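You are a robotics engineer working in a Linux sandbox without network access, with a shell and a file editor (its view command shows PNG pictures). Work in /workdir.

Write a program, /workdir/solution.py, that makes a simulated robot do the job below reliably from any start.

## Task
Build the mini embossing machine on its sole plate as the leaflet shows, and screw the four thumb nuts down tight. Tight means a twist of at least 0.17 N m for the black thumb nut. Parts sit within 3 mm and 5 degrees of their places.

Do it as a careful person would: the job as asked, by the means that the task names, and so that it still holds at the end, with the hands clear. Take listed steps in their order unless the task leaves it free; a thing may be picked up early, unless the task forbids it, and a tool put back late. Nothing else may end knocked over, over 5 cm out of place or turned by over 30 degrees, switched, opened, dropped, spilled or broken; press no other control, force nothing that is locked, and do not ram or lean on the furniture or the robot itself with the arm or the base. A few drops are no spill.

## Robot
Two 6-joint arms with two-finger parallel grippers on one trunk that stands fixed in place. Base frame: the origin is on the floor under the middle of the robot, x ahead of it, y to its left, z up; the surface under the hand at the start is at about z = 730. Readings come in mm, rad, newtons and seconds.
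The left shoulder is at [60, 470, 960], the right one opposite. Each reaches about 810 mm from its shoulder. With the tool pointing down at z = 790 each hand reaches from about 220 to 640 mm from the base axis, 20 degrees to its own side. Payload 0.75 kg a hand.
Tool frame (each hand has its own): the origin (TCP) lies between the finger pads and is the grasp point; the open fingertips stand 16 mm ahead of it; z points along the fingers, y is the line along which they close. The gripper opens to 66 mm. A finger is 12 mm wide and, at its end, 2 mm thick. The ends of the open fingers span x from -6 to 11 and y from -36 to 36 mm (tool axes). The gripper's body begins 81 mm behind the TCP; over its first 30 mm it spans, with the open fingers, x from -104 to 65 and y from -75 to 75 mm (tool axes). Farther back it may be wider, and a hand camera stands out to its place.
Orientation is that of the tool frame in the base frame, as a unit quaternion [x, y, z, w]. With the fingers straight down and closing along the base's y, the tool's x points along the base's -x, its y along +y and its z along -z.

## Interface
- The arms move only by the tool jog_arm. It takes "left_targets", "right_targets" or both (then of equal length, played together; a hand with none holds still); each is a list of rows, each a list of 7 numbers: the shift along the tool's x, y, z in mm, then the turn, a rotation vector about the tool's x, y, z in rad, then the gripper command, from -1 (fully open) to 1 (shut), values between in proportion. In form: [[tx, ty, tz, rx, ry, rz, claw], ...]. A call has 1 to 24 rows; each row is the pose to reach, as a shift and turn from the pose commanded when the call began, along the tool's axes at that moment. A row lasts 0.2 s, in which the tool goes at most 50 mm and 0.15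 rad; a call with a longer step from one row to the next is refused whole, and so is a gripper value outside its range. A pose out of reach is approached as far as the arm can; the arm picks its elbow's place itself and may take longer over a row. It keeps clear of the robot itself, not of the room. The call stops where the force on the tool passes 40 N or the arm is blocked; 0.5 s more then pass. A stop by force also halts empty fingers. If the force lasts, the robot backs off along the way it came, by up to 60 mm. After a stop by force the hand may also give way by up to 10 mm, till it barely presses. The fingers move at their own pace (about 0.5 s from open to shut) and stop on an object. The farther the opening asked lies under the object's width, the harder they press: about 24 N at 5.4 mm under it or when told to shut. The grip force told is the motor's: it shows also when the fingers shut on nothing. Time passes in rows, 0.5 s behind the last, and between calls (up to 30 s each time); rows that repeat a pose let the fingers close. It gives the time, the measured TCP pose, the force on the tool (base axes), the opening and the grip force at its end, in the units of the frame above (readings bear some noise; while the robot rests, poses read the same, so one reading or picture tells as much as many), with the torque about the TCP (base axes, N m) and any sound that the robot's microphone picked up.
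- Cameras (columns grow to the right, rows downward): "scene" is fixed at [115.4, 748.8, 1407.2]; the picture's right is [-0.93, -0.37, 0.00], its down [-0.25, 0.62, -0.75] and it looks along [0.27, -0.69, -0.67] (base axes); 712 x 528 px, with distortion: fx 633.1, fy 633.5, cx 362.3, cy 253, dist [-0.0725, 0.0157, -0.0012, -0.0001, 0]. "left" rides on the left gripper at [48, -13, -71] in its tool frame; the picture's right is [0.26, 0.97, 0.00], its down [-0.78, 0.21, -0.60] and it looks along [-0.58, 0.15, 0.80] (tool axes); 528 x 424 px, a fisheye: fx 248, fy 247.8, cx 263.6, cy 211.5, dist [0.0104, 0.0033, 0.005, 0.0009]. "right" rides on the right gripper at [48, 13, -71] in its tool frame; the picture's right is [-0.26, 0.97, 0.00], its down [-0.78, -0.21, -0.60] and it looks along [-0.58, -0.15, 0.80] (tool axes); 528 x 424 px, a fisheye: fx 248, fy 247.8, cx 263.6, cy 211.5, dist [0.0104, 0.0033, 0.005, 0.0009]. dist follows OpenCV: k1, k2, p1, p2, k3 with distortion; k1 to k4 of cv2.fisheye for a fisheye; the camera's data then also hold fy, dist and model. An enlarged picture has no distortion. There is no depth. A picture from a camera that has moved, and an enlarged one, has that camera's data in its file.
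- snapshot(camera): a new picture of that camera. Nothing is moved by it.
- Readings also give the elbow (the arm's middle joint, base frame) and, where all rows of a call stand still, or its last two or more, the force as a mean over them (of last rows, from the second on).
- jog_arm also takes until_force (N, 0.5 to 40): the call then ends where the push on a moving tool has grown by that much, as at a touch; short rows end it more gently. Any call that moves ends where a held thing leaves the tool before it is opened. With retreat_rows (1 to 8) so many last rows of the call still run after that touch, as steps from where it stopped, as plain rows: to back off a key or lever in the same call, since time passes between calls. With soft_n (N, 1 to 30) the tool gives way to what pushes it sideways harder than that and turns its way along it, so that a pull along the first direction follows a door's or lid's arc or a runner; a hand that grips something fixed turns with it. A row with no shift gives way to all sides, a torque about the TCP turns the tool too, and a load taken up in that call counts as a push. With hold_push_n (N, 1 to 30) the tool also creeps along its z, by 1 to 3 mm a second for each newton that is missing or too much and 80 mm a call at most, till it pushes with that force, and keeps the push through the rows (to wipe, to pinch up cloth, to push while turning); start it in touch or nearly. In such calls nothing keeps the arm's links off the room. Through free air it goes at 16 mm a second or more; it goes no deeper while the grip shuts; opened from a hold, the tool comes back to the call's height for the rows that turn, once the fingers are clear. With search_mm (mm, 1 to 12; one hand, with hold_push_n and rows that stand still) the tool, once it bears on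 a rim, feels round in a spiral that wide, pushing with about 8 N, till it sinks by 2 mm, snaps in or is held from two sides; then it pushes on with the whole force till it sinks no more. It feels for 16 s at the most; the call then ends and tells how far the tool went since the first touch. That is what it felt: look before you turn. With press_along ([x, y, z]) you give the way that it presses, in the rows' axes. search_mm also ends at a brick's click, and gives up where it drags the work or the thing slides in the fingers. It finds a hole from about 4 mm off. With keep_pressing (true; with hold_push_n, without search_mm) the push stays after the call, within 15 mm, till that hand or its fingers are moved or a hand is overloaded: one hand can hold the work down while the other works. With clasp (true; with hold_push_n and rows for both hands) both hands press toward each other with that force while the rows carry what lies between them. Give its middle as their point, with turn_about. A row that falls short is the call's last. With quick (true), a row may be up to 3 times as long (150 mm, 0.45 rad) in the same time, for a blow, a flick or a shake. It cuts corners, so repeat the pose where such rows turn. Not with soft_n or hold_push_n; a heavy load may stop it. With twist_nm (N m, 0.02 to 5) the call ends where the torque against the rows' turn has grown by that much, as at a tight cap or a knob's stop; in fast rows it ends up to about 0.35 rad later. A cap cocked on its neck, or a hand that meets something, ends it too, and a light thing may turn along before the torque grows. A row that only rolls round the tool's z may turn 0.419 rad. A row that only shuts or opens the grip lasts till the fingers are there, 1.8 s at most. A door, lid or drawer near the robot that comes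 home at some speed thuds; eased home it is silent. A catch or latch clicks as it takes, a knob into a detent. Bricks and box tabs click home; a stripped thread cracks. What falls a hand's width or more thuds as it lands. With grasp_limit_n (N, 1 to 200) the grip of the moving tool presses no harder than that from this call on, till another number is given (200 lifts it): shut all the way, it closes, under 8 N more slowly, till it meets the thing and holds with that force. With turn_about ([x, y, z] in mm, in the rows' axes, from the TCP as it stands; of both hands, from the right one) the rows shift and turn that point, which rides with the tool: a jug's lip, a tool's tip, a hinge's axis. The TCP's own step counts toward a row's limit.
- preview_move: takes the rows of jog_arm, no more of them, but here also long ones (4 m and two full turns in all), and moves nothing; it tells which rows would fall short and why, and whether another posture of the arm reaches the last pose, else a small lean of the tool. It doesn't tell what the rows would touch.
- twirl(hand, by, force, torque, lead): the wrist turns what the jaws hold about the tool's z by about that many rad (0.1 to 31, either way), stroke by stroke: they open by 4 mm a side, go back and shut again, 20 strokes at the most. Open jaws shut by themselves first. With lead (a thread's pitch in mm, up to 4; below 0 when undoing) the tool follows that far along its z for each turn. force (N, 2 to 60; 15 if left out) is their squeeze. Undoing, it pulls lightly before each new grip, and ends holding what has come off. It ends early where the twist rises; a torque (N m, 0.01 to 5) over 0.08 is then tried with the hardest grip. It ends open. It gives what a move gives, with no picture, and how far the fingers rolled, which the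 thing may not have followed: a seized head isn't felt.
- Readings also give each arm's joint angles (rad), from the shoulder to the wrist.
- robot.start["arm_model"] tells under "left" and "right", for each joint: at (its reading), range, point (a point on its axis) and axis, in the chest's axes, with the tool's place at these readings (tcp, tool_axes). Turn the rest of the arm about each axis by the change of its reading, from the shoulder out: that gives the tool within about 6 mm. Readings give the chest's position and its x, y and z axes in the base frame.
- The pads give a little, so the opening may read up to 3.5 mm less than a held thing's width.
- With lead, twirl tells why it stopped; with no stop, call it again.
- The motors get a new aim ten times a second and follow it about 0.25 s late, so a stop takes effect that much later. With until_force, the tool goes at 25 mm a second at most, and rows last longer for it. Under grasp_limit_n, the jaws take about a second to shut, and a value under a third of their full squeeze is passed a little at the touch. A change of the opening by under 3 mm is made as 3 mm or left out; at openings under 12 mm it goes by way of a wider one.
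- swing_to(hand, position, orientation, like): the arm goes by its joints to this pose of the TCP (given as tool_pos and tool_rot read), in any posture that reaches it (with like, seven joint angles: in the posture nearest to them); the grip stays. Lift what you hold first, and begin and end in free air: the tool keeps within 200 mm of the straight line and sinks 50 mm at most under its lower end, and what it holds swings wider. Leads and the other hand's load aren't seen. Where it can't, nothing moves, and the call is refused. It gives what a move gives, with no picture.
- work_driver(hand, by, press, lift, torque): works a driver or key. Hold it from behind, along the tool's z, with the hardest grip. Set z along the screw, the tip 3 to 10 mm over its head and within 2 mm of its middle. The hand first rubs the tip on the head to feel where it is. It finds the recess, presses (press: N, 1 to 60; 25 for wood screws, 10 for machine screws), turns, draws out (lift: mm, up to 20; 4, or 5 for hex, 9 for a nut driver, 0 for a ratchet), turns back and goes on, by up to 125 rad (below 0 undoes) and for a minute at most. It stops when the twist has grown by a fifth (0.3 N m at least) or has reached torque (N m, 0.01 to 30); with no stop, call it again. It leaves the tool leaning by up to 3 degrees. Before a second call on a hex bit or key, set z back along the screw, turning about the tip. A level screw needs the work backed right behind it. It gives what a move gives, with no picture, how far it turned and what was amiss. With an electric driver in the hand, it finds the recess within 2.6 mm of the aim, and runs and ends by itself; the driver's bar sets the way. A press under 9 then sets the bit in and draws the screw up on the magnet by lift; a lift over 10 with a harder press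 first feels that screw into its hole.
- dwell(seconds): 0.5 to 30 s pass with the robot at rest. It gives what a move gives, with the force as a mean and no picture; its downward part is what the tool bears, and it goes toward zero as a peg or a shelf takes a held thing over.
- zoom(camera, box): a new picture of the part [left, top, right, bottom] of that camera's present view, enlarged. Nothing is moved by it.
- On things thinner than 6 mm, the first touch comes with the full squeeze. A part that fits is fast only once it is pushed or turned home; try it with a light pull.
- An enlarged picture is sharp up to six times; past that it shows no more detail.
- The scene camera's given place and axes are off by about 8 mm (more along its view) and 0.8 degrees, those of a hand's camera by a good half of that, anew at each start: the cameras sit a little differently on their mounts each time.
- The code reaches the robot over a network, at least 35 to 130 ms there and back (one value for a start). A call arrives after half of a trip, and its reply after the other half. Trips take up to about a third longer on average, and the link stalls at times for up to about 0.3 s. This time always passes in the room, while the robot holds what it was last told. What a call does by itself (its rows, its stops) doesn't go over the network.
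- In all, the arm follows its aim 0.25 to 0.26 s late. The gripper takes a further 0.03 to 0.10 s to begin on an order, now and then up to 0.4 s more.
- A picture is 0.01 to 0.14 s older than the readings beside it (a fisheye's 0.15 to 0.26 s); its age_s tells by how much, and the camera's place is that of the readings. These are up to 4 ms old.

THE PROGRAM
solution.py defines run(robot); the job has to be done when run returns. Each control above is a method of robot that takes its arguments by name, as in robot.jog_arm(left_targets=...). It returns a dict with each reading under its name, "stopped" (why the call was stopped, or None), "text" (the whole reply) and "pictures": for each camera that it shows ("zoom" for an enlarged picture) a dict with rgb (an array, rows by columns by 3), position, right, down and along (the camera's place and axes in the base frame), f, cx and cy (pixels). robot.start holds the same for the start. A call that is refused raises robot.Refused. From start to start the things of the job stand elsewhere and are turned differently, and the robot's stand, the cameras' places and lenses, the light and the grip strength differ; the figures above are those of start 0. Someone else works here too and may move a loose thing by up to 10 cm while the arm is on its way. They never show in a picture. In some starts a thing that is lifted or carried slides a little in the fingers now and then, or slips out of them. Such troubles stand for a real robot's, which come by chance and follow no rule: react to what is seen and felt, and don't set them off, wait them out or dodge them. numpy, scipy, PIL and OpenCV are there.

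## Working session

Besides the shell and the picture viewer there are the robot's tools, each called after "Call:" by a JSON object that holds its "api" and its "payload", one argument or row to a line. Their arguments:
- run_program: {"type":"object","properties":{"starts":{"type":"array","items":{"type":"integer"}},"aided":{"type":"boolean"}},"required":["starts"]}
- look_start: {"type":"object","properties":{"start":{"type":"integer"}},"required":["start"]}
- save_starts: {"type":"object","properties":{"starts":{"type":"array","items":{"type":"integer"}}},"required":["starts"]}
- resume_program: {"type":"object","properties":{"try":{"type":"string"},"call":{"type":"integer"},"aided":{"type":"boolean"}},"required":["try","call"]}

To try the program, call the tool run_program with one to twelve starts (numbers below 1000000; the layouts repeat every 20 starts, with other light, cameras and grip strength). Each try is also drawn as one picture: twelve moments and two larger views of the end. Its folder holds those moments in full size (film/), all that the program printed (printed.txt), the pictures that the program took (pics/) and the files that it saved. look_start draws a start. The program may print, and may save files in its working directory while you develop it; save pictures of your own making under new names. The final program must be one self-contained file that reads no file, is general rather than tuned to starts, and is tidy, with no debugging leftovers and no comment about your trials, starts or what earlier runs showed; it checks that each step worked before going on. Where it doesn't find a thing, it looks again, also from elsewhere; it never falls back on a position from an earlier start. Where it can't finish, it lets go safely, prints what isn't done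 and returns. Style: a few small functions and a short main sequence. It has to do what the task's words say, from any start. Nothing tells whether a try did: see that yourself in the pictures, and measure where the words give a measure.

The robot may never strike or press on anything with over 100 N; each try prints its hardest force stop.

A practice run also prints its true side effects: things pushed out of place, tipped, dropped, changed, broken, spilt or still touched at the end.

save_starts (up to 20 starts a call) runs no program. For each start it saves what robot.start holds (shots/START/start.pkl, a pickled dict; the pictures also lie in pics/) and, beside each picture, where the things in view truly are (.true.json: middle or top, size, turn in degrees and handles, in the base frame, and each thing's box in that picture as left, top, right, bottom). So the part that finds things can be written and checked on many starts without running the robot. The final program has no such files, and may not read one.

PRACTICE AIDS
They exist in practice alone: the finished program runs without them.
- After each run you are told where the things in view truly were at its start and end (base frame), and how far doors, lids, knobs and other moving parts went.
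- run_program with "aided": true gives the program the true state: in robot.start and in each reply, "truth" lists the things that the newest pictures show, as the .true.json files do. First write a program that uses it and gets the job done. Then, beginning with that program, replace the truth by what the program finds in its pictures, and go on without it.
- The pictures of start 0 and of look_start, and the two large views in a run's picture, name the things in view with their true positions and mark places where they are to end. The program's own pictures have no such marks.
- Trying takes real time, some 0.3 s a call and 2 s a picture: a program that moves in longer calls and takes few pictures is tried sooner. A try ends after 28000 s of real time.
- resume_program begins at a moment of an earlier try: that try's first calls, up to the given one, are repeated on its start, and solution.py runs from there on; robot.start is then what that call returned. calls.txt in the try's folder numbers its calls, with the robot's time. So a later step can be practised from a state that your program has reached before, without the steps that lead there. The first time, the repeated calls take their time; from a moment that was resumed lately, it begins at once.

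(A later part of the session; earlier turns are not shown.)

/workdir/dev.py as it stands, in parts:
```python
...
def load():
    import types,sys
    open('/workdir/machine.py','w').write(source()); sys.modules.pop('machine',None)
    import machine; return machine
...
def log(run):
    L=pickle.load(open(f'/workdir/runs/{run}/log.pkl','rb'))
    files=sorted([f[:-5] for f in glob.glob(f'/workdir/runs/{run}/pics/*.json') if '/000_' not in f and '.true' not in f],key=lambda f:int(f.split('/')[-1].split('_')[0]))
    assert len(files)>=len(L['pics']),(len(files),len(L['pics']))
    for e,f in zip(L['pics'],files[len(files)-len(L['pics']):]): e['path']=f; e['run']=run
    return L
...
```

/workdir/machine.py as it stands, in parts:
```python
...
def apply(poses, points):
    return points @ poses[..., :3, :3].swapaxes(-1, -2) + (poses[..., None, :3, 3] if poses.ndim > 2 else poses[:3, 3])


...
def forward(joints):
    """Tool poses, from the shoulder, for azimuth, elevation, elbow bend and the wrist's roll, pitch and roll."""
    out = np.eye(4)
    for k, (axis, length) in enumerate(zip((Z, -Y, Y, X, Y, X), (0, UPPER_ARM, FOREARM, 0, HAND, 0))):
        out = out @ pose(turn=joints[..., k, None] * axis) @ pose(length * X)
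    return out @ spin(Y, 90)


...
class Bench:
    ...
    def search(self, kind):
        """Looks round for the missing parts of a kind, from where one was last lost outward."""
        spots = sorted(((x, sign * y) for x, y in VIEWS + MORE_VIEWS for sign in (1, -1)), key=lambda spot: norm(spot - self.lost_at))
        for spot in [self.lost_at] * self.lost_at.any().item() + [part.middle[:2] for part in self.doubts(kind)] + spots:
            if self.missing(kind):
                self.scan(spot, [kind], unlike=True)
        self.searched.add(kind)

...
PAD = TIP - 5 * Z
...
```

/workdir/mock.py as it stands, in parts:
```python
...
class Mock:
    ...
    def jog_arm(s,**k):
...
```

```bash
cd /workdir && export OPENBLAS_NUM_THREADS=1 && cat > t77.py <<'E'
import dev,glob,re,pickle; m=dev.load()
import numpy as np
from machine import *
f=lambda j:(forward(j)@np.r_[PAD,1])[:3]
for d in sorted(glob.glob('runs/02[89]_*')+glob.glob('runs/03*')):
    try: lines=open(d+'/log.txt').read().split('\n')
    except: continue
    C=pickle.load(open(d+'/log.pkl','rb'))['ctrl']; kind=''; t0=0
    for i,l in enumerate(lines):
        if 'PICK' in l: kind=l.split('PICK ')[1][:11]
        if 'FELT' in l:
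            n=int(l[1:].split()[0]); t=float(re.search(r't=(\d+)',l)[1]); tp=float(re.search(r't=(\d+)',lines[i-2])[1])
            nxt=[c for c in C if c[0]>n][:3]
            ins=[x for x in lines[i:i+6] if 'insert' in x][:1]
            print(d[5:],n,kind,'dur',t-tp,l.split('touch:')[-1][:22],ins and ins[0].split('insert')[1][:6],*[(f(c[8])-f(c[7])).round(0) for c in nxt])
E
python3 t77.py
```

```text
028_start80 165 teal bearin dur 13.0 [165 t=215]  FELT []  True  [ -3.   3. -16.] [ 3.  0. -5.] [-1. -2. -2.]
028_start80 225 feed bed [- dur 17.0  [-1.5, 2.1, -3.6]']  True  [ -9.   4. -19.] [ 0.  4. -9.] [ 1.  0. -6.]
028_start80 260 feed bed [- dur 6.0  [-0.7, 1.0, -7.3]']  True  [-2.  2. -7.] [-1. -3. -5.] [ 2. -2. -1.]
028_start80 314 feed bed [- dur 7.0  [0.3, -0.4, -0.9]']  True  [-1.  1. -5.] [-3. -0. -0.] [-1.  1.  0.]
028_start80 373 cream beari dur 13.0  [-3.0, 2.7, -58.3]']  True  [ -2.   3. -18.] [-1.  2. -6.] [-0.  0. -2.]
028_start80 480 orange bear dur 3.0  [-0.2, -0.1, -7.5]']  True  [ -1.   1. -12.] [ 1.  0. -5.] [-3. -1. -6.]
028_start80 511 hood [ -99. dur 5.0  [-0.5, -3.8, -15.6]']  True  [-0. -0. -6.] [-1.  1. -0.] [ 1.  3. -1.]
028_start82 184 teal bearin dur 11.0  [-1.6, -1.9, -87.4]']  True  [ -2.  -4. -15.] [-2. -1. -7.] [-1. -0. -3.]
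028_start82 248 feed bed [- dur 9.0  [-4.5, 1.9, -8.8]']  True  [-2.  1. -6.] [-0. -2. -1.] [-1. -4. -3.]
028_start82 280 feed bed [  dur 13.0  [-1.5, 2.6, 1.0]']  False [-2.  1. -6.] [ 1.  0. -0.] [ 1. -1.  1.]
028_start82 315 feed bed [- dur 12.0  [-1.0, 4.5, -6.7]']  True  [-3.  0. -9.] [-0. -1. -0.] [ 2. -0.  3.]
028_start82 342 cream beari dur 10.0  [0.2, 0.6, -62.8]']  True  [ -4.   0. -17.] [-3. -1. -7.] [ 0. -0. -2.]
028_start82 392 cream beari dur 7.0  [-4.1, 1.4, -24.0]']  True  [-2.  1. -9.] [ 1.  2. -2.] [-3.  1. -5.]
028_start82 514 orange bear dur 7.0  [-1.5, -3.5, -32.9]']  True  [ 0. -0. -7.] [-1. -1. -1.] [ 1. -0. -1.]
028_start84 259 feed bed [- dur 8.0  [-3.0, -2.3, -8.0]']  True  [-1. -1. -5.] [ 1. -0.  0.] [-2.  4. -8.]
028_start84 345 feed bed [- dur 18.0  [0.2, -2.6, -1.1]']  True  [  1. -14. -29.] [ 3. -5.  0.] [ 0. -2.  4.]
028_start84 426 cream beari dur 9.0  [0.1, 0.0, -75.7]']  True  [ -3.  -2. -15.] [-2.  0. -7.] [-2.  0. -3.]
028_start85 208 teal bearin dur 13.0 [208 t=280]  FELT []  True  [ -3.   3. -16.] [-3.  2. -1.] [ 2. -1. -2.]
028_start85 301 feed bed [- dur 3.0  [-0.3, -0.3, -7.1]']  True  [-2.  1. -7.] [-0.  0. -2.] [ 1. -3. -2.]
028_start85 434 orange bear dur 8.0  [-0.8, 1.8, -38.7]']  True  [-2.  1. -7.] [ 0. -0.  1.] [ 1. -1.  1.]
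028_start87 141 teal bearin dur 22.0  [5.9, -7.7, -43.6]']  False [ 1. -3. -5.] [-1. -2. -1.] [ 1. -2.  3.]
028_start87 282 feed bed [  dur 2.0  [-0.2, -0.1, -6.5]']  True  [-2.  1. -8.] [ 0. -2. -2.] [ 1. -1.  2.]
028_start87 314 feed bed [- dur 14.0  [-0.7, 6.9, -6.4]']  False [ -2.   1. -13.] [ 0.  0. -0.] [ 1. -1.  1.]
028_start87 330 feed bed [- dur 11.0  [9.2, 4.1, 3.2]']  False [-4.  3. -9.] [ 3. -0.  7.] [-0. -3.  9.]
028_start87 344 feed bed [- dur 6.0  [-3.2, 2.0, -7.5]']  True  [ -2.   2. -10.] [-2. -0. -5.] [-1. -1.  1.]
028_start87 377 cream beari dur 5.0  [-0.8, 1.9, -44.1]']  True  [-2.  1. -7.] [ -2.   2. -12.] [-3. -2. -5.]
028_start87 444 cream beari dur 11.0  [-1.6, -2.2, -76.0]']  True  [ -3.  -2. -18.] [ 1. -4. -9.] [ 1. -2. -2.]
028_start87 477 roller with dur 7.0  [0.7, 0.9, -1.6]']  True  [-2. -0. -6.] [ 0.  1. -2.] [-1.  1. -2.]
028_start90 173 teal bearin dur 3.0  [-0.3, -0.4, -12.8]']  True  [-0.  1. -7.] [-1. -0. -3.] [ 0.  1. -1.]
028_start90 266 feed bed [1 dur 7.0  [-0.4, 0.7, -6.7]']  True  [-2. -0. -5.] [ 0. -1. -3.] [-0. -0.  3.]
028_start90 362 roller with dur 13.0  [0.1, 3.9, -6.3]']  True  [-0.  0. -8.] [-1. -0.  1.] [-1.  1. -5.]
028_start91 311 feed bed [1 dur 6.0  [-1.3, 0.5, -7.4]']  True  [-2.  1. -7.] [-2. -3. -1.] [-1. -0.  0.]
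028_start91 468 orange bear dur 5.0  [-0.2, -0.9, -38.0]']  True  [-1.  2. -5.] [ 0.  1. -2.] [ 0.  0. -1.]
028_start91 498 orange bear dur 7.0  [-3.2, 2.0, -39.3]']  True  [ 1.  2. -6.] [-3. -0. -2.] [-2. -3. -4.]
028_start94 425 feed bed [- dur 19.0  [-0.2, -0.4, -0.4]']  True  [-16.  -2. -35.] [-1. -1. -1.] [-2. -1. -0.]
028_start96 188 teal bearin dur 12.0 [188 t=222]  FELT []  True  [ -4.  -1. -16.] [-1. -2.  4.] [-1.  3. -6.]
028_start96 341 feed bed [- dur 19.0  [0.1, 1.5, -0.9]']  False [  1.   5. -32.] [ 3.  3. -2.] [3. 1. 4.]
028_start96 356 feed bed [- dur 14.0  [1.4, -1.8, -0.8]']  True  [ -4.   1. -11.] [-3. -0. -4.] [1. 1. 4.]
028_start96 384 cream beari dur 16.0  [-4.0, 1.3, -75.4]']  True  [ -9.   1. -24.] [-2.  0. -9.] [-1.  0. -2.]
028_start96 415 cream beari dur 5.0  [-3.8, 1.3, -17.7]']  False [-2.  2. -7.] [-1.  0. -3.] [ 1. -0.  3.]
028_start96 462 roller with dur 17.0  [-2.0, -3.0, -4.3]']  True  [ -2.  -4. -16.] [-0. -2. -7.] [-2.  2. -7.]
028_start96 496 orange bear dur 21.0  [-1.2, 1.8, -1.8]']  True  [-12.   1. -17.] [-6. -4. -8.] [-3. -2. -5.]
028_start96 525 orange bear dur 14.0  [-7.0, -10.3, -44.6]'  False [-0.  2. -9.] [-2. -2. -1.] [2. 0. 5.]
028_start96 576 orange bear dur 10.0  [-1.2, -1.1, -38.2]']  True  [-2.  1. -6.] [-1.  1. -4.] [ 1.  2. -0.]
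028_start96 606 hood [ -99. dur 7.0  [-1.7, -5.1, -15.1]']  True  [-2. -1. -7.] [-4.  2. -1.] [0. 1. 3.]
028_start98 142 teal bearin dur 14.0  [-0.1, 0.0, -29.8]']  True  [-2. -1. -7.] [-0. -1.  1.] [3. 1. 3.]
028_start98 174 teal bearin dur 10.0  [-0.5, -2.2, -82.6]']  True  [ -4.  -2. -18.] [ -1.   1. -11.] [-0.  3. -5.]
028_start98 235 feed bed [- dur 4.0  [-1.9, 0.9, -6.6]']  False [ -1.   3. -10.] [1. 1. 3.] [1. 0. 3.]
028_start98 256 feed bed [- dur 8.0  [5.7, -0.4, -5.2]']  False [-2.  1. -9.] [  1.   1. -17.] [0. 1. 2.]
028_start98 269 feed bed [- dur 13.0 [269 t=376]  FELT []  False [ -1.   3. -21.] [-2. -1.  4.] [ 1. -2.  3.]
028_start98 368 feed bed [- dur 10.0  [-1.3, -2.1, -0.6]']  True  [-4. -1. -9.] [-1. -0. -3.] [-2. -1. -3.]
029_start101 395 feed bed [- dur 5.0  [-1.5, 0.6, -6.5]']  True  [ 0.  0. -1.] [-1.  3. -7.] [ 0. -1. -2.]
029_start101 426 feed bed [1 dur 5.0  [-0.6, 0.2, -6.7]']  True  [-1.  1. -1.] [-2.  1. -8.] [-2. -1. -2.]
029_start101 602 orange bear dur 15.0  [-2.1, 2.9, -1.0]']  True  [ 0. -1.  1.] [-0.  1. -8.] [-1. -0. -0.]
029_start103 241 feed bed [- dur 5.0  [-4.2, 2.4, -7.9]']  True  [-0.  0. -1.] [-1.  1. -6.] [-0.  1. -3.]
029_start103 296 feed bed [- dur 3.0  [0.9, 0.2, -6.3]']  True  [-0. -0. -1.] [-4. -1. -8.] [-1.  2.  3.]
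029_start103 413 cream beari dur 12.0  [-3.5, -1.8, -59.1]']  True  [-0.  0. -2.] [ -4.  -4. -19.] [-0.  2. -5.]
029_start103 592 hood [ -99. dur 3.0  [-0.4, -0.5, -14.2]']  True  [0. 1. 3.] [-1. -1. -6.] [-2.  3. -3.]
029_start107 277 feed bed [  dur 5.0  [-1.6, 0.5, -7.4]']  True  [ 0.  0. -1.] [-0.  2. -8.] [-2. -2. -2.]
029_start107 311 feed bed [- dur 6.0  [-4.0, 1.6, -8.6]']  True  [-0.  0. -1.] [-1.  0. -9.] [-1.  0. -5.]
029_start107 405 cream beari dur 8.0  [-0.3, -1.3, -71.7]']  True  [ 0.  0. -2.] [ -2.  -4. -19.] [-0. -3. -6.]
029_start107 435 roller with dur 18.0  [-0.5, -2.7, -1.5]']  True  [ 0. -0. -1.] [ -3.  -4. -25.] [-1. -1. -5.]
029_start108 358 feed bed [- dur 5.0  [-3.5, -1.7, -6.6]']  True  [-0. -0. -0.] [-1. -1. -8.] [ 1. -2.  0.]
029_start108 392 cream beari dur 9.0  [0.1, 0.0, -63.1]']  True  [-0. -0. -1.] [ -2.   3. -18.] [ 2.  3. -5.]
029_start109 121 teal bearin dur 9.0  [-2.1, -0.9, -80.6]']  True  [ 0. -1. -3.] [ -3.  -4. -19.] [ 1.  0. -3.]
029_start109 276 feed bed [- dur 4.0  [-0.5, 0.7, -6.8]']  True  [-1.  0. -1.] [-3. -0. -5.] [-1. -1.  0.]
029_start109 339 cream beari dur 5.0  [-0.7, -0.3, -15.3]']  True  [ 0.  0. -1.] [-1.  0. -7.] [ 0.  1. -2.]
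029_start109 467 hood [-100. dur 12.0  [-2.1, -4.2, -16.2]']  True  [-0. -0. -1.] [ 0. -1. -8.] [-1.  3. -5.]
029_start112 135 teal bearin dur 9.0  [-3.6, -2.2, -19.4]']  True  [-0. -1. -1.] [-1.  0. -6.] [-1.  2. -2.]
029_start112 169 teal bearin dur 12.0  [0.0, -0.1, -34.9]']  True  [-1.  1. -0.] [-3.  1. -8.] [ 0.  1. -2.]
029_start112 209 plain rolle dur 2.0  [-1.0, 0.6, -7.0]']  True  [-0. -0. -1.] [-2. -3. -8.] [-4. -2.  1.]
029_start112 313 feed bed [- dur 11.0  [-0.4, -0.2, -2.1]']  True  [0. 0. 2.] [-3. -3. -8.] [ 1. -0. -0.]
029_start112 380 cream beari dur 4.0  [-0.3, 1.2, -12.5]']  True  [-1. -0. -2.] [-2. -0. -7.] [-1.  0. -2.]
029_start112 413 roller with dur 8.0  [-0.8, 0.4, -2.5]']  True  [-0. -0. -1.] [-1. -1. -7.] [ 1. -0. -1.]
029_start112 504 orange bear dur 9.0  [-2.8, -2.1, -38.7]']  True  [-0. -0. -1.] [-2. -2. -8.] [-0. -0. -0.]
029_start113 145 teal bearin dur 13.0 [145 t=167]  FELT []  True  [-1.  0. -1.] [ -2.   2. -16.] [ 0. -1.  0.]
029_start113 338 feed bed [- dur 18.0  [1.3, 1.4, -1.7]']  True  [-0. -0. -1.] [ -0.   7. -29.] [-1.  4. -7.]
029_start113 398 cream beari dur 18.0  [-9.7, -10.2, -79.0]'  False [-1.  1. -2.] [ -8.  -5. -19.] [ 4.  5. -8.]
029_start113 415 cream beari dur 11.0  [-2.2, 2.3, -61.7]']  True  [-0.  0. -1.] [ -5.   5. -28.] [-2.  1. -5.]
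029_start113 480 orange bear dur 6.0  [-0.8, 0.7, -38.8]']  True  [-0.  0. -1.] [-1.  0. -8.] [ 1.  0. -4.]
029_start115 218 teal bearin dur 11.0  [-3.2, -3.1, -55.1]']  True  [-0.  0. -2.] [ -4.  -4. -23.] [-2. -2. -7.]
029_start115 313 feed bed [  dur 10.0  [-1.6, 1.2, -0.8]']  True  [ 0. -0. -1.] [-2. -0. -3.] [-0. -0. -2.]
029_start117 249 feed bed [- dur 2.0  [-0.2, 0.8, -6.8]']  True  [-0.  1. -1.] [-1.  3. -8.] [ 0. -1. -2.]
029_start117 284 feed bed [  dur 5.0  [-1.5, 0.7, -6.9]']  True  [-0.  0. -1.] [-3.  1. -8.] [-2. -0. -0.]
029_start117 317 cream beari dur 11.0  [-2.2, 1.5, -58.0]']  True  [-0.  0. -2.] [ -5.   1. -19.] [-1.  1. -4.]
029_start117 351 cream beari dur 18.0  [-1.1, 1.6, -0.4]']  True  [-0.  0. -1.] [-3.  1. -8.] [ 0.  2. -1.]
029_start117 454 orange bear dur 8.0  [-1.8, 1.1, -38.9]']  True  [-1.  0. -0.] [-0.  1. -7.] [-0.  1. -4.]
030_start120 154 teal bearin dur 13.0 [154 t=210]  FELT []  True  [-1.  1. -1.] [ -4.   5. -16.] [-1. -0. -0.]
030_start120 225 feed bed [- dur 2.0  [0.0, 0.0, -6.4]']  True  [-1.  0. -1.] [-2.  2. -6.] [-1. -2. -7.]
030_start120 279 feed bed [- dur 18.0  [-1.4, 1.5, -2.7]']  True  [-1.  0. -1.] [-10.   5. -19.] [-4. -2. -2.]
030_start120 311 cream beari dur 8.0  [-1.5, 1.0, -80.0]']  True  [-0.  1. -1.] [-2.  3. -7.] [-0.  0. -4.]
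030_start120 346 cream beari dur 23.0  [-1.7, 0.0, -1.2]']  True  [-0.  1. -1.] [ -6.   2. -23.] [ 0. -2. -1.]
030_start120 401 orange bear dur 11.0  [-3.7, 1.9, -39.0]']  True  [-0.  0. -1.] [-1.  1. -8.] [-0. -1. -7.]
030_start122 247 feed bed [- dur 6.0  [-1.7, 1.7, -6.6]']  True  [-0.  0. -1.] [-1.  2. -6.] [-1. -1. -1.]
030_start122 282 feed bed [  dur 4.0  [0.8, -0.9, -4.1]']  True  [-0.  0. -1.] [-2.  0. -6.] [-2. -1.  0.]
030_start122 313 cream beari dur 12.0  [-5.1, 1.3, -49.4]']  True  [ 0.  0. -2.] [ -3.   1. -18.] [-1. -1. -5.]
030_start122 349 cream beari dur 13.0  [-3.3, 0.9, -80.4]']  True  [-0.  0. -1.] [ -5.   2. -20.] [-1.  1. -4.]
030_start124 586 feed bed [- dur 10.0  [-1.2, -1.6, -6.7]']  True  [-0. -0. -1.] [-1. -1. -4.] [-0.  1. -5.]
030_start124 620 feed bed [- dur 18.0  [-0.8, -1.6, -2.2]']  True  [-0.  0. -1.] [-11.   4. -27.] [-5.  7.  1.]
030_start124 707 cream beari dur 9.0  [-0.2, 0.0, -40.9]']  True  [-1. -1. -1.] [-2.  1. -6.] [-1. -0. -3.]
030_start125 184 teal bearin dur 14.0  [-3.3, -4.1, -81.3]']  True  [-0.  0. -1.] [ 0. -1. -6.] [-2. -2. -4.]
030_start125 309 feed bed [- dur 5.0  [-1.7, 0.7, -7.3]']  True  [-0.  0. -1.] [-3.  0. -8.] [-1. -3. -2.]
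030_start125 374 cream beari dur 9.0  [-0.3, 0.9, -80.4]']  True  [-0.  0. -1.] [-2. -0. -8.] [ 1.  0. -4.]
030_start125 407 roller with dur 14.0  [1.2, 2.3, -2.2]']  True  [-1. -1. -1.] [-2. -1. -7.] [ 1. -1. -1.]
030_start125 441 orange bear dur 6.0  [0.1, 0.6, -7.2]']  True  [-0.  1. -0.] [-2.  1. -7.] [ 0. -1.  1.]
030_start126 270 feed bed [  dur 3.0  [-0.3, 0.2, -6.6]']  True  [ 0.  0. -1.] [-1.  1. -6.] [-0. -1. -3.]
030_start126 309 feed bed [- dur 3.0  [0.6, 0.9, -6.5]']  False [-0.  0. -1.] [ 0.  1. -9.] [-0.  0. -4.]
030_start126 323 feed bed [- dur 8.0  [1.0, -0.3, -1.3]']  True  [-0.  0. -1.] [-2.  1. -8.] [ 0. -0. -1.]
030_start126 360 cream beari dur 9.0  [0.0, 0.7, -58.1]']  True  [-1.  0. -5.] [ -5.   1. -16.] [-1. -1. -6.]
030_start130 271 feed bed [1 dur 6.0  [-0.9, 1.4, -6.1]']  True  [-0. -0. -1.] [ -5.  -0. -11.] [-1. -3. -2.]
030_start130 305 cream beari dur 12.0  [-2.5, 2.1, -61.8]']  True  [ 0. -0. -2.] [ -4.  -0. -17.] [ 1.  0. -6.]
030_start130 372 roller with dur 18.0  [-0.5, 3.6, -4.5]']  True  [-0.  0. -1.] [-11.   1. -18.] [ -6.   3. -12.]
030_start133 329 plain rolle dur 18.0  [-0.9, 1.2, -0.8]']  True  [-1. -0. -1.] [-11.   3. -16.] [-5.  3. -6.]
030_start133 416 feed bed [- dur 6.0  [-1.4, 1.1, -7.1]']  True  [ 0.  0. -0.] [ -2.   1. -10.] [-6. -3. -6.]
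030_start133 580 orange bear dur 10.0  [-3.7, -0.2, -9.2]']  True  [-0. -1.  5.] [-1. -0. -4.] [2. 0. 0.]
030_start134 306 feed bed [- dur 5.0  [-1.1, 0.2, -7.3]']  True  [-0.  0. -1.] [ 0.  2. -6.] [-4. -0. -9.]
030_start134 365 feed bed [- dur 15.0  [-0.4, -1.1, 2.5]']  False [ 0.  0. -1.] [ -1.  -2. -13.] [-0. -0. -2.]
030_start134 383 feed bed [- dur 5.0  [-0.4, -1.3, -7.0]']  True  [-0. -0. -1.] [-3. -1. -9.] [-6. -0. -1.]
030_start134 457 cream beari dur 11.0  [-3.9, 0.7, -51.4]']  True  [-0.  0. -3.] [ -4.   3. -22.] [-2. -1. -4.]
030_start134 506 roller with dur 7.0  [-0.5, 1.0, -7.4]']  True  [-0. -0. -1.] [-1. -1. -9.] [-2.  0. -2.]
030_start138 183 teal bearin dur 11.0  [-0.8, -0.9, -55.7]']  True  [-0. -1. -4.] [ -3.  -3. -24.] [-0. -0. -8.]
030_start138 248 feed bed [- dur 7.0  [-1.6, 3.0, -9.6]']  True  [-0.  0. -1.] [-1.  0. -6.] [-1. -2. -2.]
030_start138 315 feed bed [- dur 12.0  [0.9, 0.6, -0.5]']  True  [-0. -0. -1.] [-4. -0. -9.] [-4.  2.  0.]
030_start138 353 cream beari dur 6.0  [0.2, 0.6, -67.1]']  True  [-0.  0. -1.] [ 0.  0. -6.] [-2.  3. -7.]
030_start138 418 cream beari dur 5.0  [-0.3, -0.7, -31.6]']  True  [-0. -1. -1.] [-1.  1. -6.] [-0.  1. -2.]
030_start138 450 roller with dur 18.0  [0.1, 1.7, -1.3]']  True  [ 0. -0. -1.] [  1.  -7. -19.] [ 2. -3. -1.]
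030_start139 216 teal bearin dur 11.0  [-2.1, -1.5, -86.7]']  True  [ 0. -1. -2.] [ -2.  -6. -20.] [ 0. -2. -5.]
030_start139 353 feed bed [1 dur 5.0  [-2.2, 1.4, -7.3]']  True  [-0.  0. -1.] [-4.  1. -9.] [-0. -3.  0.]
030_start139 416 cream beari dur 15.0  [-2.1, 2.2, 0.0]']  True  [-0. -0. -1.] [-1.  2. -8.] [-1.  0. -6.]
030_start139 519 orange bear dur 7.0  [0.3, -0.1, -0.3]']  True  [ 0. -0. -1.] [-1.  0. -9.] [ 1. -1. -2.]
```

```bash
cd /workdir && cp solution.py sol_dev.py && cat > solution.py <<'E'
import numpy as np, signal
from scipy.spatial.transform import Rotation as R
def run(robot):
    signal.alarm(600)
    last=[robot.start]
    print(robot.start['text'][:1200])
    def jog(shift,g,n=2,**k):
        rot=R.from_quat(last[0]['right_tool_rot']); s=rot.inv().apply(shift)
        r=robot.jog_arm(right_targets=[[*map(float,s*(i+1)/n),0,0,0,g] for i in range(n)]+[[*map(float,s),0,0,0,g]],**k)
        print(shift,g,k,'moved',(np.array(r['right_tool_pos'])-last[0]['right_tool_pos']).round(1),'F',r['right_wrist_force'],r['stopped'],[l for l in r['text'].split('\n') if 'command' in l])
        last[0]=r
    jog([0,0,5],1,until_force=.5)
    jog([0,0,0],1)
    jog([0,0,0],.15)
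    jog([0,0,0],.15)
    jog([-4,0,30],.15)
    jog([0,0,20],.15)
E
```

```text
(no output)
```

Call:
{"api": "resume_program", "payload": {
  "try": "030_start130",
  "call": 372
}}

```text
start 130: the program ran to its end; ended at 516 s after 6 calls; force stops 0; side effects: none; picture: runs/031_start130/film.png
truly, at the start (base frame, mm): teal bearing block middle [366.0, 287.0, 757.0], turned 107.0 degrees; teal bearing block middle [576.0, -117.0, 757.0], turned -90.0 degrees; cream bearing block middle [620.0, -2.0, 768.0], turned 159.0 degrees; cream bearing block middle [404.0, 398.0, 751.0], turned -98.0 degrees; orange bearing block middle [585.0, 195.0, 759.0], turned -90.0 degrees; orange bearing block middle [381.0, 227.0, 759.0], turned -129.0 degrees; plain steel roller middle [606.0, -245.0, 769.0], turned -90.0 degrees; roller with crank middle [535.0, -261.0, 780.0], turned -90.0 degrees; cream feed bed middle [634.0, 285.0, 762.0], turned 13.0 degrees; cream feed bed middle [481.0, 323.0, 762.0], turned 160.0 degrees; teal machine hood middle [415.0, -170.0, 768.0], turned -90.0 degrees; black thumb nut middle [485.0, -211.0, 757.0], turned 49.0 degrees; black thumb nut middle [546.0, -382.0, 740.0], turned -46.0 degrees; black thumb nut middle [483.0, -335.0, 757.0], turned 149.0 degrees; black thumb nut middle [597.0, -338.0, 757.0], turned -146.0 degrees; sole plate middle [515.0, 5.0, 802.0], turned -90.0 degrees
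truly, at the end (base frame, mm): teal bearing block middle [514.0, 52.0, 767.0], turned -90.0 degrees; teal bearing block middle [514.0, -40.0, 767.0], turned -90.0 degrees; cream bearing block middle [514.0, -41.0, 798.0], turned 90.0 degrees; cream bearing block middle [514.0, 52.0, 798.0], turned 90.0 degrees; orange bearing block middle [585.0, 195.0, 759.0], turned -90.0 degrees; orange bearing block middle [381.0, 227.0, 759.0], turned -129.0 degrees; plain steel roller middle [514.0, 6.0, 776.0], turned 90.0 degrees; roller with crank middle [513.0, -9.0, 802.0], turned -90.0 degrees; cream feed bed middle [556.0, 5.0, 772.0], turned -89.0 degrees; cream feed bed middle [474.0, 5.0, 772.0], turned 90.0 degrees; teal machine hood middle [415.0, -170.0, 768.0], turned -90.0 degrees; black thumb nut middle [485.0, -211.0, 757.0], turned 49.0 degrees; black thumb nut middle [546.0, -382.0, 740.0], turned -46.0 degrees; black thumb nut middle [483.0, -335.0, 757.0], turned 150.0 degrees; sole plate middle [515.0, 5.0, 802.0], turned -90.0 degrees; embossing machine board middle [490.0, 5.0, 764.0], turned -90.0 degrees
time_s: 508.3
left_tool_pos: [450.2, 351.1, 996.9]
left_tool_rot: [0.932, 0.351, 0.066, 0.06]
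left_wrist_force: [-0.3, -0.6, -0.3]
left_mean force: [0.88, -0.36, -0.26]
left_moment: [0.01, 0.0, 0.03]
left_width: 66.0
left_grasp_force: 0.0
left_joint angles: [0.288, 0.066, 0.0, 1.712, 0.016, 1.187, -2.138]
left_elbow: [136.1, 447.1, 1255.1]
right_tool_pos: [514.3, 0.9, 823.1]
right_tool_rot: [0.682, 0.698, 0.216, 0.023]
right_wrist_force: [8.5, 4.2, 5.2]
right_mean force: [2.68, 1.53, 6.62]
right_moment: [0.18, -0.25, -0.06]
right_width: 21.4
right_grasp_force: 27.9
right_joint angles: [0.819, 0.963, 0.0, 0.873, -0.068, 0.869, 2.398]
right_elbow: [251.2, -265.1, 1082.0]
right joints allow a turn about the tool's z of: [0.524, -5.411]
the right tool went since the first touch: [-0.5, 3.6, -4.5]
chest position: [-0.0, 0.0, 960.0]
chest axes: [[1.0, 0.0, 0.0], [0.0, 1.0, 0.0], [0.0, 0.0, 1.0]]
[0, 0, 5] 1 {'until_force': 0.5} moved [ 0.2  0.1 -0.2] F [13.1, 13.5, 4.7] stopped in row 1 (right hand): the force on the tool changed by as much as was asked; the commanded pose now lies on the row's line, as far along as the tool got ["stopped in row 1 (right hand): the force on the tool changed by as much as was asked; the commanded pose now lies on the row's line, as far along as the tool got"]
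[0, 0, 0] 1 {} moved [0.1 0.  0.1] F [12.2, 12.9, 3.3] None []
[0, 0, 0] 0.15 {} moved [-0.6  0.1 -0.1] F [-9.0, -9.4, -0.7] None []
[0, 0, 0] 0.15 {} moved [0.1 0.  0.2] F [-7.7, -6.9, -0.7] None []
[-4, 0, 30] 0.15 {} moved [-5.2 -2.8  7.4] F [0.6, -0.4, -6.9] None []
[0, 0, 20] 0.15 {} moved [-1.3 -1.4 21. ] F [0.0, 0.7, -7.1] None []
```

```bash
cd /workdir && cp sol_dev.py solution.py && export OPENBLAS_NUM_THREADS=1 && cat > t78.py <<'E'
import dev,glob,re,pickle,collections,sys; m=dev.load()
import numpy as np
from machine import *
f=lambda j:(forward(j)@np.r_[PAD,1])[:3]
G=collections.defaultdict(list)
for d in sorted(sum((glob.glob(f'runs/{r}_*') for r in sys.argv[1:]),[])):
    try: lines=open(d+'/log.txt').read().split('\n')
    except: continue
    C={c[0]:c for c in pickle.load(open(d+'/log.pkl','rb'))['ctrl']}; ctx=''; prev=None
    for l in lines:
        if not l.startswith('['): continue
        n=int(l[1:].split()[0])
        for key,name in (('PICK','pick'),('FELT','felt'),('THREAD','thread'),('STROKE','screw'),(' lower True','lower')):
            if key in l: ctx=name
        if '   jog' in l:
            w=float(re.search(r' w ([\d.]+)',l)[1]); rows=int(l.split('jog')[1].split()[1]); tip=np.array(re.search(r'tip \[(.*?)\]',l)[1].split(),float)
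            if rows==1 and prev is not None and w>prev[0]+3 and w<65: G[ctx+' open'].append(tip-prev[1])
            if n in C and C[n][3]==12 and C[n][4]>0: G[ctx].append(f(C[n][8])-f(C[n][7]))
            prev=w,tip
for k,v in sorted(G.items()):
    v=np.array(v); print(k,len(v),'z pct',np.percentile(v[:,2],[0,10,50,90,100]).round(1),'lat',np.percentile(norm(v[:,:2],axis=1),[50,90,100]).round(1))
E
python3 t78.py 029 030
```

```text
felt 76 z pct [-28.6 -21.   -8.2  -5.9  -3. ] lat [ 2.7  6.4 12. ]
felt open 76 z pct [-2.3 -0.8  0.2  1.5  2.2] lat [ 0.7  4.1 12.4]
lower 180 z pct [-9.1 -5.3 -2.8  0.6  5.9] lat [1.6 2.8 3.4]
lower open 169 z pct [-5.2 -2.6 -0.2  0.3  2.6] lat [0.6 1.5 3.2]
pick 11 z pct [-4.9 -4.7 -1.4  2.3  5.2] lat [2.  2.7 3.7]
pick open 10 z pct [-4.4 -1.6 -0.1  0.4  0.4] lat [0.5 1.4 4.2]
screw 79 z pct [-3.1  0.4  2.4  4.5  7. ] lat [1.1 2.1 3.1]
thread 75 z pct [-21.1 -11.9  -4.4  -0.8   8. ] lat [1.4 2.9 5.2]
thread open 75 z pct [-11.7  -4.8  -0.3   0.3   1.7] lat [0.7 2.1 3.5]
```

```bash
cd /workdir && awk -F'[][ ]' '$2>=268 && $2<=284' runs/030_start124/log.txt | cut -c1-260; echo; awk -F'[][ ]' '$2>=780 && $2<=812' runs/030_start124/log.txt | cut -c1-260; echo; awk -F'[][ ]' '$2>=700 && $2<=750' runs/030_start138/log.txt | cut -c1-200
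```

```text
[268 t=381]    jog l 6 tip [ 71.8 365.   28.4] lean 22 w 66.1 F [-11.7   5.2   4.7] M [0.14 0.26 0.12] 
[269 t=383]    jog l 1 tip [ 74.3 364.6  29.1] lean 23 w 55.1 F [-4.5  2.5  4.2] M [0.25 0.16 0.09] 
[270 t=385]    jog l 6 tip [ 69.8 364.2  72.3] lean 21 w 55.1 F [ 3.4 -0.9 -7.8] M [-0.13 -0.25 -0.04] 
[271 t=385]  held [ 0.7  2.5  0.4  1.1 -0.3  0. ] share 0.73
[271 t=385] PUT (array([-145.,    0.,    0.]), 'lean', 21, 'stop')
[272 t=390]    jog l 4 tip [ 69.  363.4 162.8] lean 21 w 55.1 F [ 0.   0.6 -6.3] M [-0.19 -0.22 -0.1 ] 
[273 t=395]    jog l 21 tip [-20.6 147.1 192.7] lean 19 w 55.1 F [-12.3  12.4  -2.8] M [-0.07  0.   -0.04] 
[274 t=398]    jog l 16 tip [-96.3  49.9 180.2] lean 20 w 0.0 F [-10.2  14.9  -4.4] M [-0.29 -0.2   0.  ] stopped in row 10 (left hand): the held thing left the tool; the commanded pose is now the measured one heard: thud
[275 t=403]    jog l 21 tip [ 42.5 262.4 185.4] lean 21 w 0.0 F [ 14.4 -10.4   0.4] M [-0.05  0.13  0.  ] 
[276 t=406]    jog l 11 tip [ 71.  363.8 167.5] lean 22 w 0.0 F [16.2 -8.5 -0.6] M [0.05 0.35 0.14] 
[277 t=407]    jog l 5 tip [ 73.8 361.7  85.7] lean 23 w 0.0 F [ 0.7 -1.4  5. ] M [0.09 0.27 0.09] 
[278 t=409]    jog l 1 tip [ 73.  361.2  85.1] lean 23 w 61.7 F [-0.5  1.3  4.2] M [-0.06  0.06  0.02] 
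[279 t=410]    jog l 5 tip [ 72.8 358.3 124.3] lean 23 w 61.7 F [-0.3 -1.4 -7.1] M [-0.14 -0.29 -0.09] 
[280 t=412]    jog l 1 tip [ 72.5 358.3 125.2] lean 23 w 65.7 F [ 0.7  0.1 -7.4] M [-0.12 -0.26 -0.1 ] 
[280 t=412] SAY Trying again: the left arm was stopped on its way.
[280 t=412] scan [ 68. 361.] feed bed
[281 t=414]    jog l 8 tip [ 66.7 355.9 177.3] lean 23 w 65.7 F [-17.4  13.3  -3. ] M [-0.26 -0.2  -0.13] 
[282 t=414] scan [ 50 330] feed bed
[283 t=416]    jog l 9 tip [ 43.6 330.4 174.6] lean 24 w 65.7 F [15.8 -9.  -0.5] M [0.26 0.21 0.13] 

[780 t=1232]    jog r 5 tip [-138.4  197.5   16.2] lean 22 w 32.0 F [ -9.9 -20.5   3. ] M [-0.01 -0.1  -0.02] 
[781 t=1233]    jog r 2 tip [-138.2  197.7   16.3] lean 22 w 32.0 F [-10.4 -19.2   3.6] M [ 0.02 -0.04  0.  ] 
[782 t=1234]    jog r 2 tip [-138.1  197.8   16.4] lean 22 w 32.0 F [ -6.9 -15.7   3. ] M [ 0.01 -0.06  0.01] 
[783 t=1235]    jog r 2 tip [-138.   198.5   17.8] lean 22 w 32.0 F [-10.  -22.6   2.4] M [ 0.3  -0.22  0.1 ] 
[784 t=1236]    jog r 1 tip [-138.5  199.2   18.1] lean 22 w 13.3 F [-10.1 -22.    2.8] M [ 0.32 -0.19  0.08] 
[785 t=1238]    jog r 6 tip [-137.6  197.9   60.7] lean 22 w 13.3 F [ 0.1 -0.8 -7.8] M [ 0.32 -0.18  0.06] 
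[786 t=1238]  held [-0.6 -0.1 -0.2  0.1  1.3  0.4] share 0.92
[786 t=1238] PUT (array([  0., -46.,  72.]), 'lean', 21, 'seat')
[787 t=1240]    jog r 4 tip [-139.   195.2  146.9] lean 21 w 13.3 F [ -7.1 -14.8  -4.1] M [ 0.28 -0.23  0.03] 
[788 t=1241]    jog r 2 tip [-138.2  196.9  169.1] lean 22 w 13.3 F [-11.1 -22.9  -5. ] M [ 0.27 -0.22  0.02] 
[789 t=1242]    jog r 2 tip [-137.8  199.5  162.7] lean 23 w 13.3 F [14.3 29.3  1.5] M [-0.37  0.16 -0.02] 
[790 t=1243]    jog r 5 tip [-137.2  201.7   77.3] lean 23 w 13.3 F [1.7 4.5 5. ] M [-0.31  0.25 -0.09] 
[791 t=1245]    jog r 4 tip [-138.   199.7   70.1] lean 23 w 13.3 F [ -5.8 -12.4   1.6] M [ 0.26 -0.02  0.02] 
[792 t=1246]    jog r 6 tip [-137.8  200.2   51.1] lean 23 w 13.3 F [-1.5 -1.7  3.1] M [-0.33  0.23 -0.08] 
[793 t=1248]    jog r 5 tip [-137.   200.1   32. ] lean 23 w 13.3 F [1.6 1.2 3.6] M [-0.36  0.21 -0.11] 
[794 t=1250]    jog r 4 tip [-138.8  199.7   18.6] lean 22 w 13.3 F [-2.5 -5.4  4.1] M [-0.4   0.06 -0.07] 
[795 t=1251]    jog r 2 tip [-138.   200.    18.7] lean 23 w 13.3 F [ 2.1  2.8 -0.2] M [-0.18  0.15 -0.02] 
[795 t=1251]  lower True [0.2 0.9 1. ]
[796 t=1252]    jog r 1 tip [-138.3  199.5   16. ] lean 23 w 32.4 F [ 5.5 13.6 -0.1] M [-0.39  0.06 -0.04] 
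[797 t=1254]    jog r 6 tip [-141.2  197.9   65.8] lean 22 w 32.4 F [ 1.2  4.5 -6.8] M [ 0.28 -0.18  0.05] 
[798 t=1255]    jog r 1 tip [-140.6  198.5   69. ] lean 23 w 66.1 F [10.  20.4 -4.4] M [-0.03  0.11 -0.02] 
[798 t=1255] SAY Trying again: what the right hand holds does not come up.
[798 t=1255] [checkpoint : call 798, t=1255]
[798 t=1255] PICK orange bearing block [-118.  216.   12.] share 1.00 tilt 0 ('right', 'lean', 22, 'w', 14.0, 'open', 32.0, 'cost', 3.3, 'seat', 'skew', 0)
[799 t=1260]    jog r 22 tip [-142.2  195.   154.7] lean 23 w 66.1 F [-4.1 -4.8  2.7] M [-0.38  0.08  0.  ] 
[800 t=1262]    jog r 5 tip [-141.9  196.5  145.8] lean 22 w 66.1 F [-12.8 -23.6  -2.6] M [ 0.32 -0.19  0.09] 
[801 t=1263]    jog r 4 tip [-141.8  195.4   67.6] lean 22 w 66.1 F [-1.4 -4.9  3.4] M [-0.28  0.24 -0.06] 
[803 t=1263]  confirm [-2.3 -1.5  0.5 -0.   0.   0.8] share 0.89
[804 t=1266]    jog r 3 tip [-139.9  199.6   43.6] lean 22 w 32.0 F [-10.1 -20.5   2.7] M [-0.4   0.06 -0.07] 
[805 t=1267]    jog r 2 tip [-138.7  202.4   44. ] lean 23 w 32.0 F [ 9.6 22.  -3.6] M [-0.32  0.25 -0.1 ] 
[806 t=1268]    jog r 2 tip [-139.1  199.9   41.5] lean 23 w 32.0 F [11.6 25.2 -5.8] M [ 0.07 -0.12  0.02] 
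[807 t=1269]    jog r 5 tip [-137.8  201.4   21.5] lean 23 w 32.0 F [-11.4 -20.5   4.5] M [-0.11  0.11 -0.1 ] 
[808 t=1270]    jog r 2 tip [-135.9  202.4   20.1] lean 23 w 32.0 F [ -9.1 -18.9   4.9] M [-0.34  0.1  -0.08] 
[809 t=1271]    jog r 2 tip [-136.6  200.6   16. ] lean 22 w 32.0 F [ 9.7 19.1 -4.3] M [-0.25  0.12 -0.03] 
[810 t=1272]    jog r 2 tip [-137.1  201.    17.8] lean 23 w 32.0 F [13.5 25.5 -6.1] M [-0.2   0.17 -0.03] 
[811 t=1274]    jog r 1 tip [-137.6  201.    17.9] lean 23 w 13.3 F [ 5.6 11.8  0.1] M [-0.09  0.1  -0.03] 
[812 t=1275]    jog r 6 tip [-137.8  200.9   64.2] lean 22 w 13.3 F [-1.1 -0.1 -7.8] M [ 0.27 -0.21  0.04] 

[700 t=1162]    jog r 4 tip [ -95.3 -397.1  151.5] lean 38 w 22.6 F [-1.9  0.1 -7.8] M [-0.12 -0.28 -0.23] 
[701 t=1165]    jog r 14 tip [ 30.8  41.6 140.7] lean 36 w 22.6 F [-22.4 -18.4  -1.6] M [ 0.19 -0.06 -0.04] 
[702 t=1166]    jog r 2 tip [ 28.5  43.7 129.3] lean 36 w 22.6 F [22.4 16.9 -0.1] M [-0.28  0.23  0.15] 
[704 t=1166]  held [-0.2  0.1  0.2  0.1 -0.2 -0.1] share 0.86
[705 t=1168]    jog r 2 tip [ 31.4  40.7 127.5] lean 37 w 22.6 F [23.7 20.1  0.4] M [-0.25  0.24  0.16] 
[706 t=1168]    jog r 2 tip [ 31.7  40.7 127.5] lean 37 w 22.6 F [22.7 16.9  0.8] M [-0.2   0.29  0.17] 
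[707 t=1170]    jog r 2 tip [ 30.1  40.5 128.1] lean 37 w 22.6 F [ 5.1  3.2 -1.3] M [ 0.01 -0.18 -0.09] 
[708 t=1170]    jog r 2 tip [ 30.2  41.4 128.7] lean 37 w 22.6 F [19.2 14.1 -0.5] M [-0.26  0.22  0.15] 
[709 t=1172]    jog r 3 tip [ 32.   43.  127.5] lean 38 w 22.6 F [ 3.1  0.6 10.7] M [-0.22  0.27  0.19] 
[710 t=1173]    jog r 2 tip [ 31.2  41.8 127.7] lean 37 w 22.6 F [-2.3 -2.5 -4.5] M [ 0.26 -0.23 -0.15] 
[711 t=1174]    jog r 2 tip [ 31.1  41.7 129.1] lean 37 w 22.6 F [-6.2 -4.3 -6.2] M [ 0.02 -0.23 -0.08] 
[712 t=1175]    jog r 2 tip [ 32.7  43.  131.5] lean 38 w 22.6 F [13.3  9.9 -3.4] M [-0.13  0.35  0.13] 
[713 t=1176]    jog r 2 tip [ 28.1  44.7 131.1] lean 37 w 22.6 F [-15.4 -12.7  -0.2] M [ 0.21 -0.17 -0.07] 
[714 t=1177]    jog r 2 tip [ 28.3  45.8 127.8] lean 37 w 22.6 F [-8.4 -7.6  1.1] M [-0.16  0.24  0.16] 
[715 t=1178]    jog r 2 tip [ 27.3  46.5 125.2] lean 37 w 22.4 F [22.5 18.2 -2.2] M [-0.17  0.29  0.11] 
[716 t=1179]    jog r 2 tip [ 28.1  45.6 127.5] lean 37 w 22.4 F [-9.6 -5.7 -5.6] M [ 0.14 -0.24 -0.16] 
[717 t=1180]    jog r 2 tip [ 28.4  45.8 128.5] lean 37 w 22.4 F [-3.6 -2.6 -5.1] M [-0.22  0.16  0.13] 
[718 t=1181]    jog r 2 tip [ 29.4  45.9 129.6] lean 37 w 22.4 F [-6.1 -7.1 -6.8] M [ 0.14 -0.06 -0.03] 
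[719 t=1183]    jog r 10 tip [ 28.8  48.  127.8] lean 38 w 22.4 F [-20.6 -14.6   2.8] M [ 0.12 -0.31 -0.16] 
[720 t=1186]    jog r 12 tip [ 29.1  51.9 128.2] lean 38 w 22.4 F [-20.1 -13.9   5.7] M [ 0.15 -0.24 -0.12] 
[721 t=1189]    jog r 12 tip [ 28.6  48.3 127.8] lean 38 w 22.4 F [-18.9 -12.5   6.1] M [ 0.15 -0.25 -0.13] 
[722 t=1192]    jog r 12 tip [ 30.   47.2 127.7] lean 38 w 22.4 F [-19.5 -13.8   8.7] M [ 0.08 -0.26 -0.17] 
[723 t=1195]    jog r 12 tip [ 30.1  48.3 128.2] lean 38 w 22.4 F [-17.8 -11.5   9.1] M [ 0.19 -0.25 -0.16] 
[724 t=1198]    jog r 12 tip [ 29.4  46.4 128. ] lean 38 w 22.3 F [-15.6  -9.7   8.7] M [ 0.23 -0.29 -0.13] 
[724 t=1198]  THREAD False [ 29.1  46.3 112.8]
[724 t=1198]  insert False [ 0.6 -1.   3.8 -0.4 -0.8 -0.2]
[725 t=1199]    jog r 2 tip [ 27.8  46.2 125.4] lean 37 w 22.3 F [-9.5 -3.   1. ] M [ 0.43 -0.38 -0.1 ] 
[726 t=1199]  held [ 0.1 -0.1 -0.4 -0.3 -0.7  0.2] share 0.86
[726 t=1199] PUT (array([ 28.,  46., 109.]), 'lean', 37, 'seat')
[727 t=1200]    jog r 3 tip [ 28.5  40.1 142. ] lean 35 w 22.3 F [-10.3  -8.3  -4.9] M [ 0.12 -0.26 -0.06] 
[728 t=1202]    jog r 2 tip [ 26.8  37.6 145. ] lean 34 w 22.3 F [-9.  -6.9 -6.4] M [ 0.27 -0.17 -0.11] 
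[729 t=1205]    jog r 14 tip [ -97.2 -395.8  152.7] lean 38 w 22.3 F [11.7 -2.6 -4.4] M [-0.31 -0.23 -0.12] 
[730 t=1206]    jog r 5 tip [ -94.2 -395.9   46.5] lean 38 w 22.3 F [ 3.  -0.5  4.7] M [0.19 0.19 0.2 ] 
[731 t=1208]    jog r 4 tip [ -95.7 -396.3   35.8] lean 38 w 22.3 F [ 4.1 -2.8  3.8] M [0.19 0.23 0.22] 
[732 t=1209]    jog r 5 tip [ -97.  -396.1   17.6] lean 38 w 22.3 F [-5.4  1.2  5.1] M [0.19 0.19 0.19] 
[733 t=1211]    jog r 5 tip [ -97.1 -396.1    0.1] lean 38 w 22.3 F [-9.4  0.8  8.1] M [0.11 0.23 0.17] 
[734 t=1212]    jog r 2 tip [ -96.9 -396.1    0. ] lean 38 w 22.3 F [-14.4   1.7  12.9] M [-0.24  0.01 -0.08] 
[734 t=1212]  lower True [-1.1  1.   1.7]
[735 t=1214]    jog r 1 tip [ -97.  -396.     0.2] lean 38 w 41.3 F [-3.6  0.4 -0.3] M [-0.23 -0.19 -0.2 ] 
[736 t=1216]    jog r 6 tip [ -97.2 -401.9   45.8] lean 38 w 41.3 F [ 8.7 -1.3 -8.9] M [-0.23 -0.21 -0.22] 
[737 t=1217]    jog r 1 tip [ -97.4 -402.    45.9] lean 38 w 66.0 F [10.1 -1.7 -8.4] M [-0.01 -0.07 -0.13] 
[737 t=1217] SAY Trying again: what the right hand holds does not come up.
[737 t=1217] [checkpoint : call 737, t=1217]
[737 t=1217] PICK thumb nut [ -34. -396.   -6.] share 0.76 tilt 62 ('right', 'lean', 17, 'w', 23.0, 'open', 41.0, 'cost', 5.8, 'seat', 'skew', 0)
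[738 t=1222]    jog r 23 tip [ -52.3 -401.5  150.2] lean 20 w 66.0 F [-14.1  -0.1   0.8] M [0.2  0.32 0.08] 
[739 t=1224]    jog r 4 tip [ -34.6 -403.2  140.9] lean 17 w 66.0 F [-14.7   1.2  -0.7] M [ 0.01 -0.35 -0.1 ] 
[740 t=1225]    jog r 5 tip [ -34.6 -402.3   45.5] lean 17 w 66.0 F [1.7 0.  5.2] M [0.   0.24 0.1 ] 
[742 t=1225]  confirm [-1.2  0.2 -0.4 -0.   0.   0. ] share 0.73
[743 t=1227]    jog r 3 tip [ -34.8 -402.7   20.7] lean 17 w 41.0 F [ 2.8 -1.5  4.8] M [0.05 0.31 0.15] 
[744 t=1229]    jog r 5 tip [ -36.2 -399.4   -4.9] lean 17 w 41.0 F [-3.4 -0.1  5.2] M [0.06 0.32 0.17] 
[745 t=1230]    jog r 2 tip [ -34.5 -399.    -5.5] lean 17 w 41.0 F [ 5.  -1.1 -4.3] M [-0.06 -0.15 -0.05] 
[746 t=1231]    jog r 2 tip [ -36.4 -398.4   -5.1] lean 17 w 41.0 F [-2.5  1.3 -7.8] M [-0.09 -0.33 -0.13] 
[747 t=1232]    jog r 2 tip [ -36.4 -399.2   -4.6] lean 17 w 41.0 F [-3.6  1.6 -6.5] M [-0.05 -0.33 -0.14] 
[748 t=1233]    jog r 1 tip [ -36.1 -399.9   -4. ] lean 17 w 22.3 F [-3.7 -0.2 -1. ] M [-0.06 -0.3  -0.11] 
[749 t=1235]    jog r 6 tip [ -35.  -400.5   45.9] lean 17 w 22.3 F [ 5.9 -0.4 -7.9] M [-0.01 -0.36 -0.15] 
[750 t=1235]  held [-0.2  0.3  0.3 -0.   0.6  0. ] share 0.78
[750 t=1235] PUT (array([ 28.,  46., 109.]), 'lean', 46, 'seat')
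```

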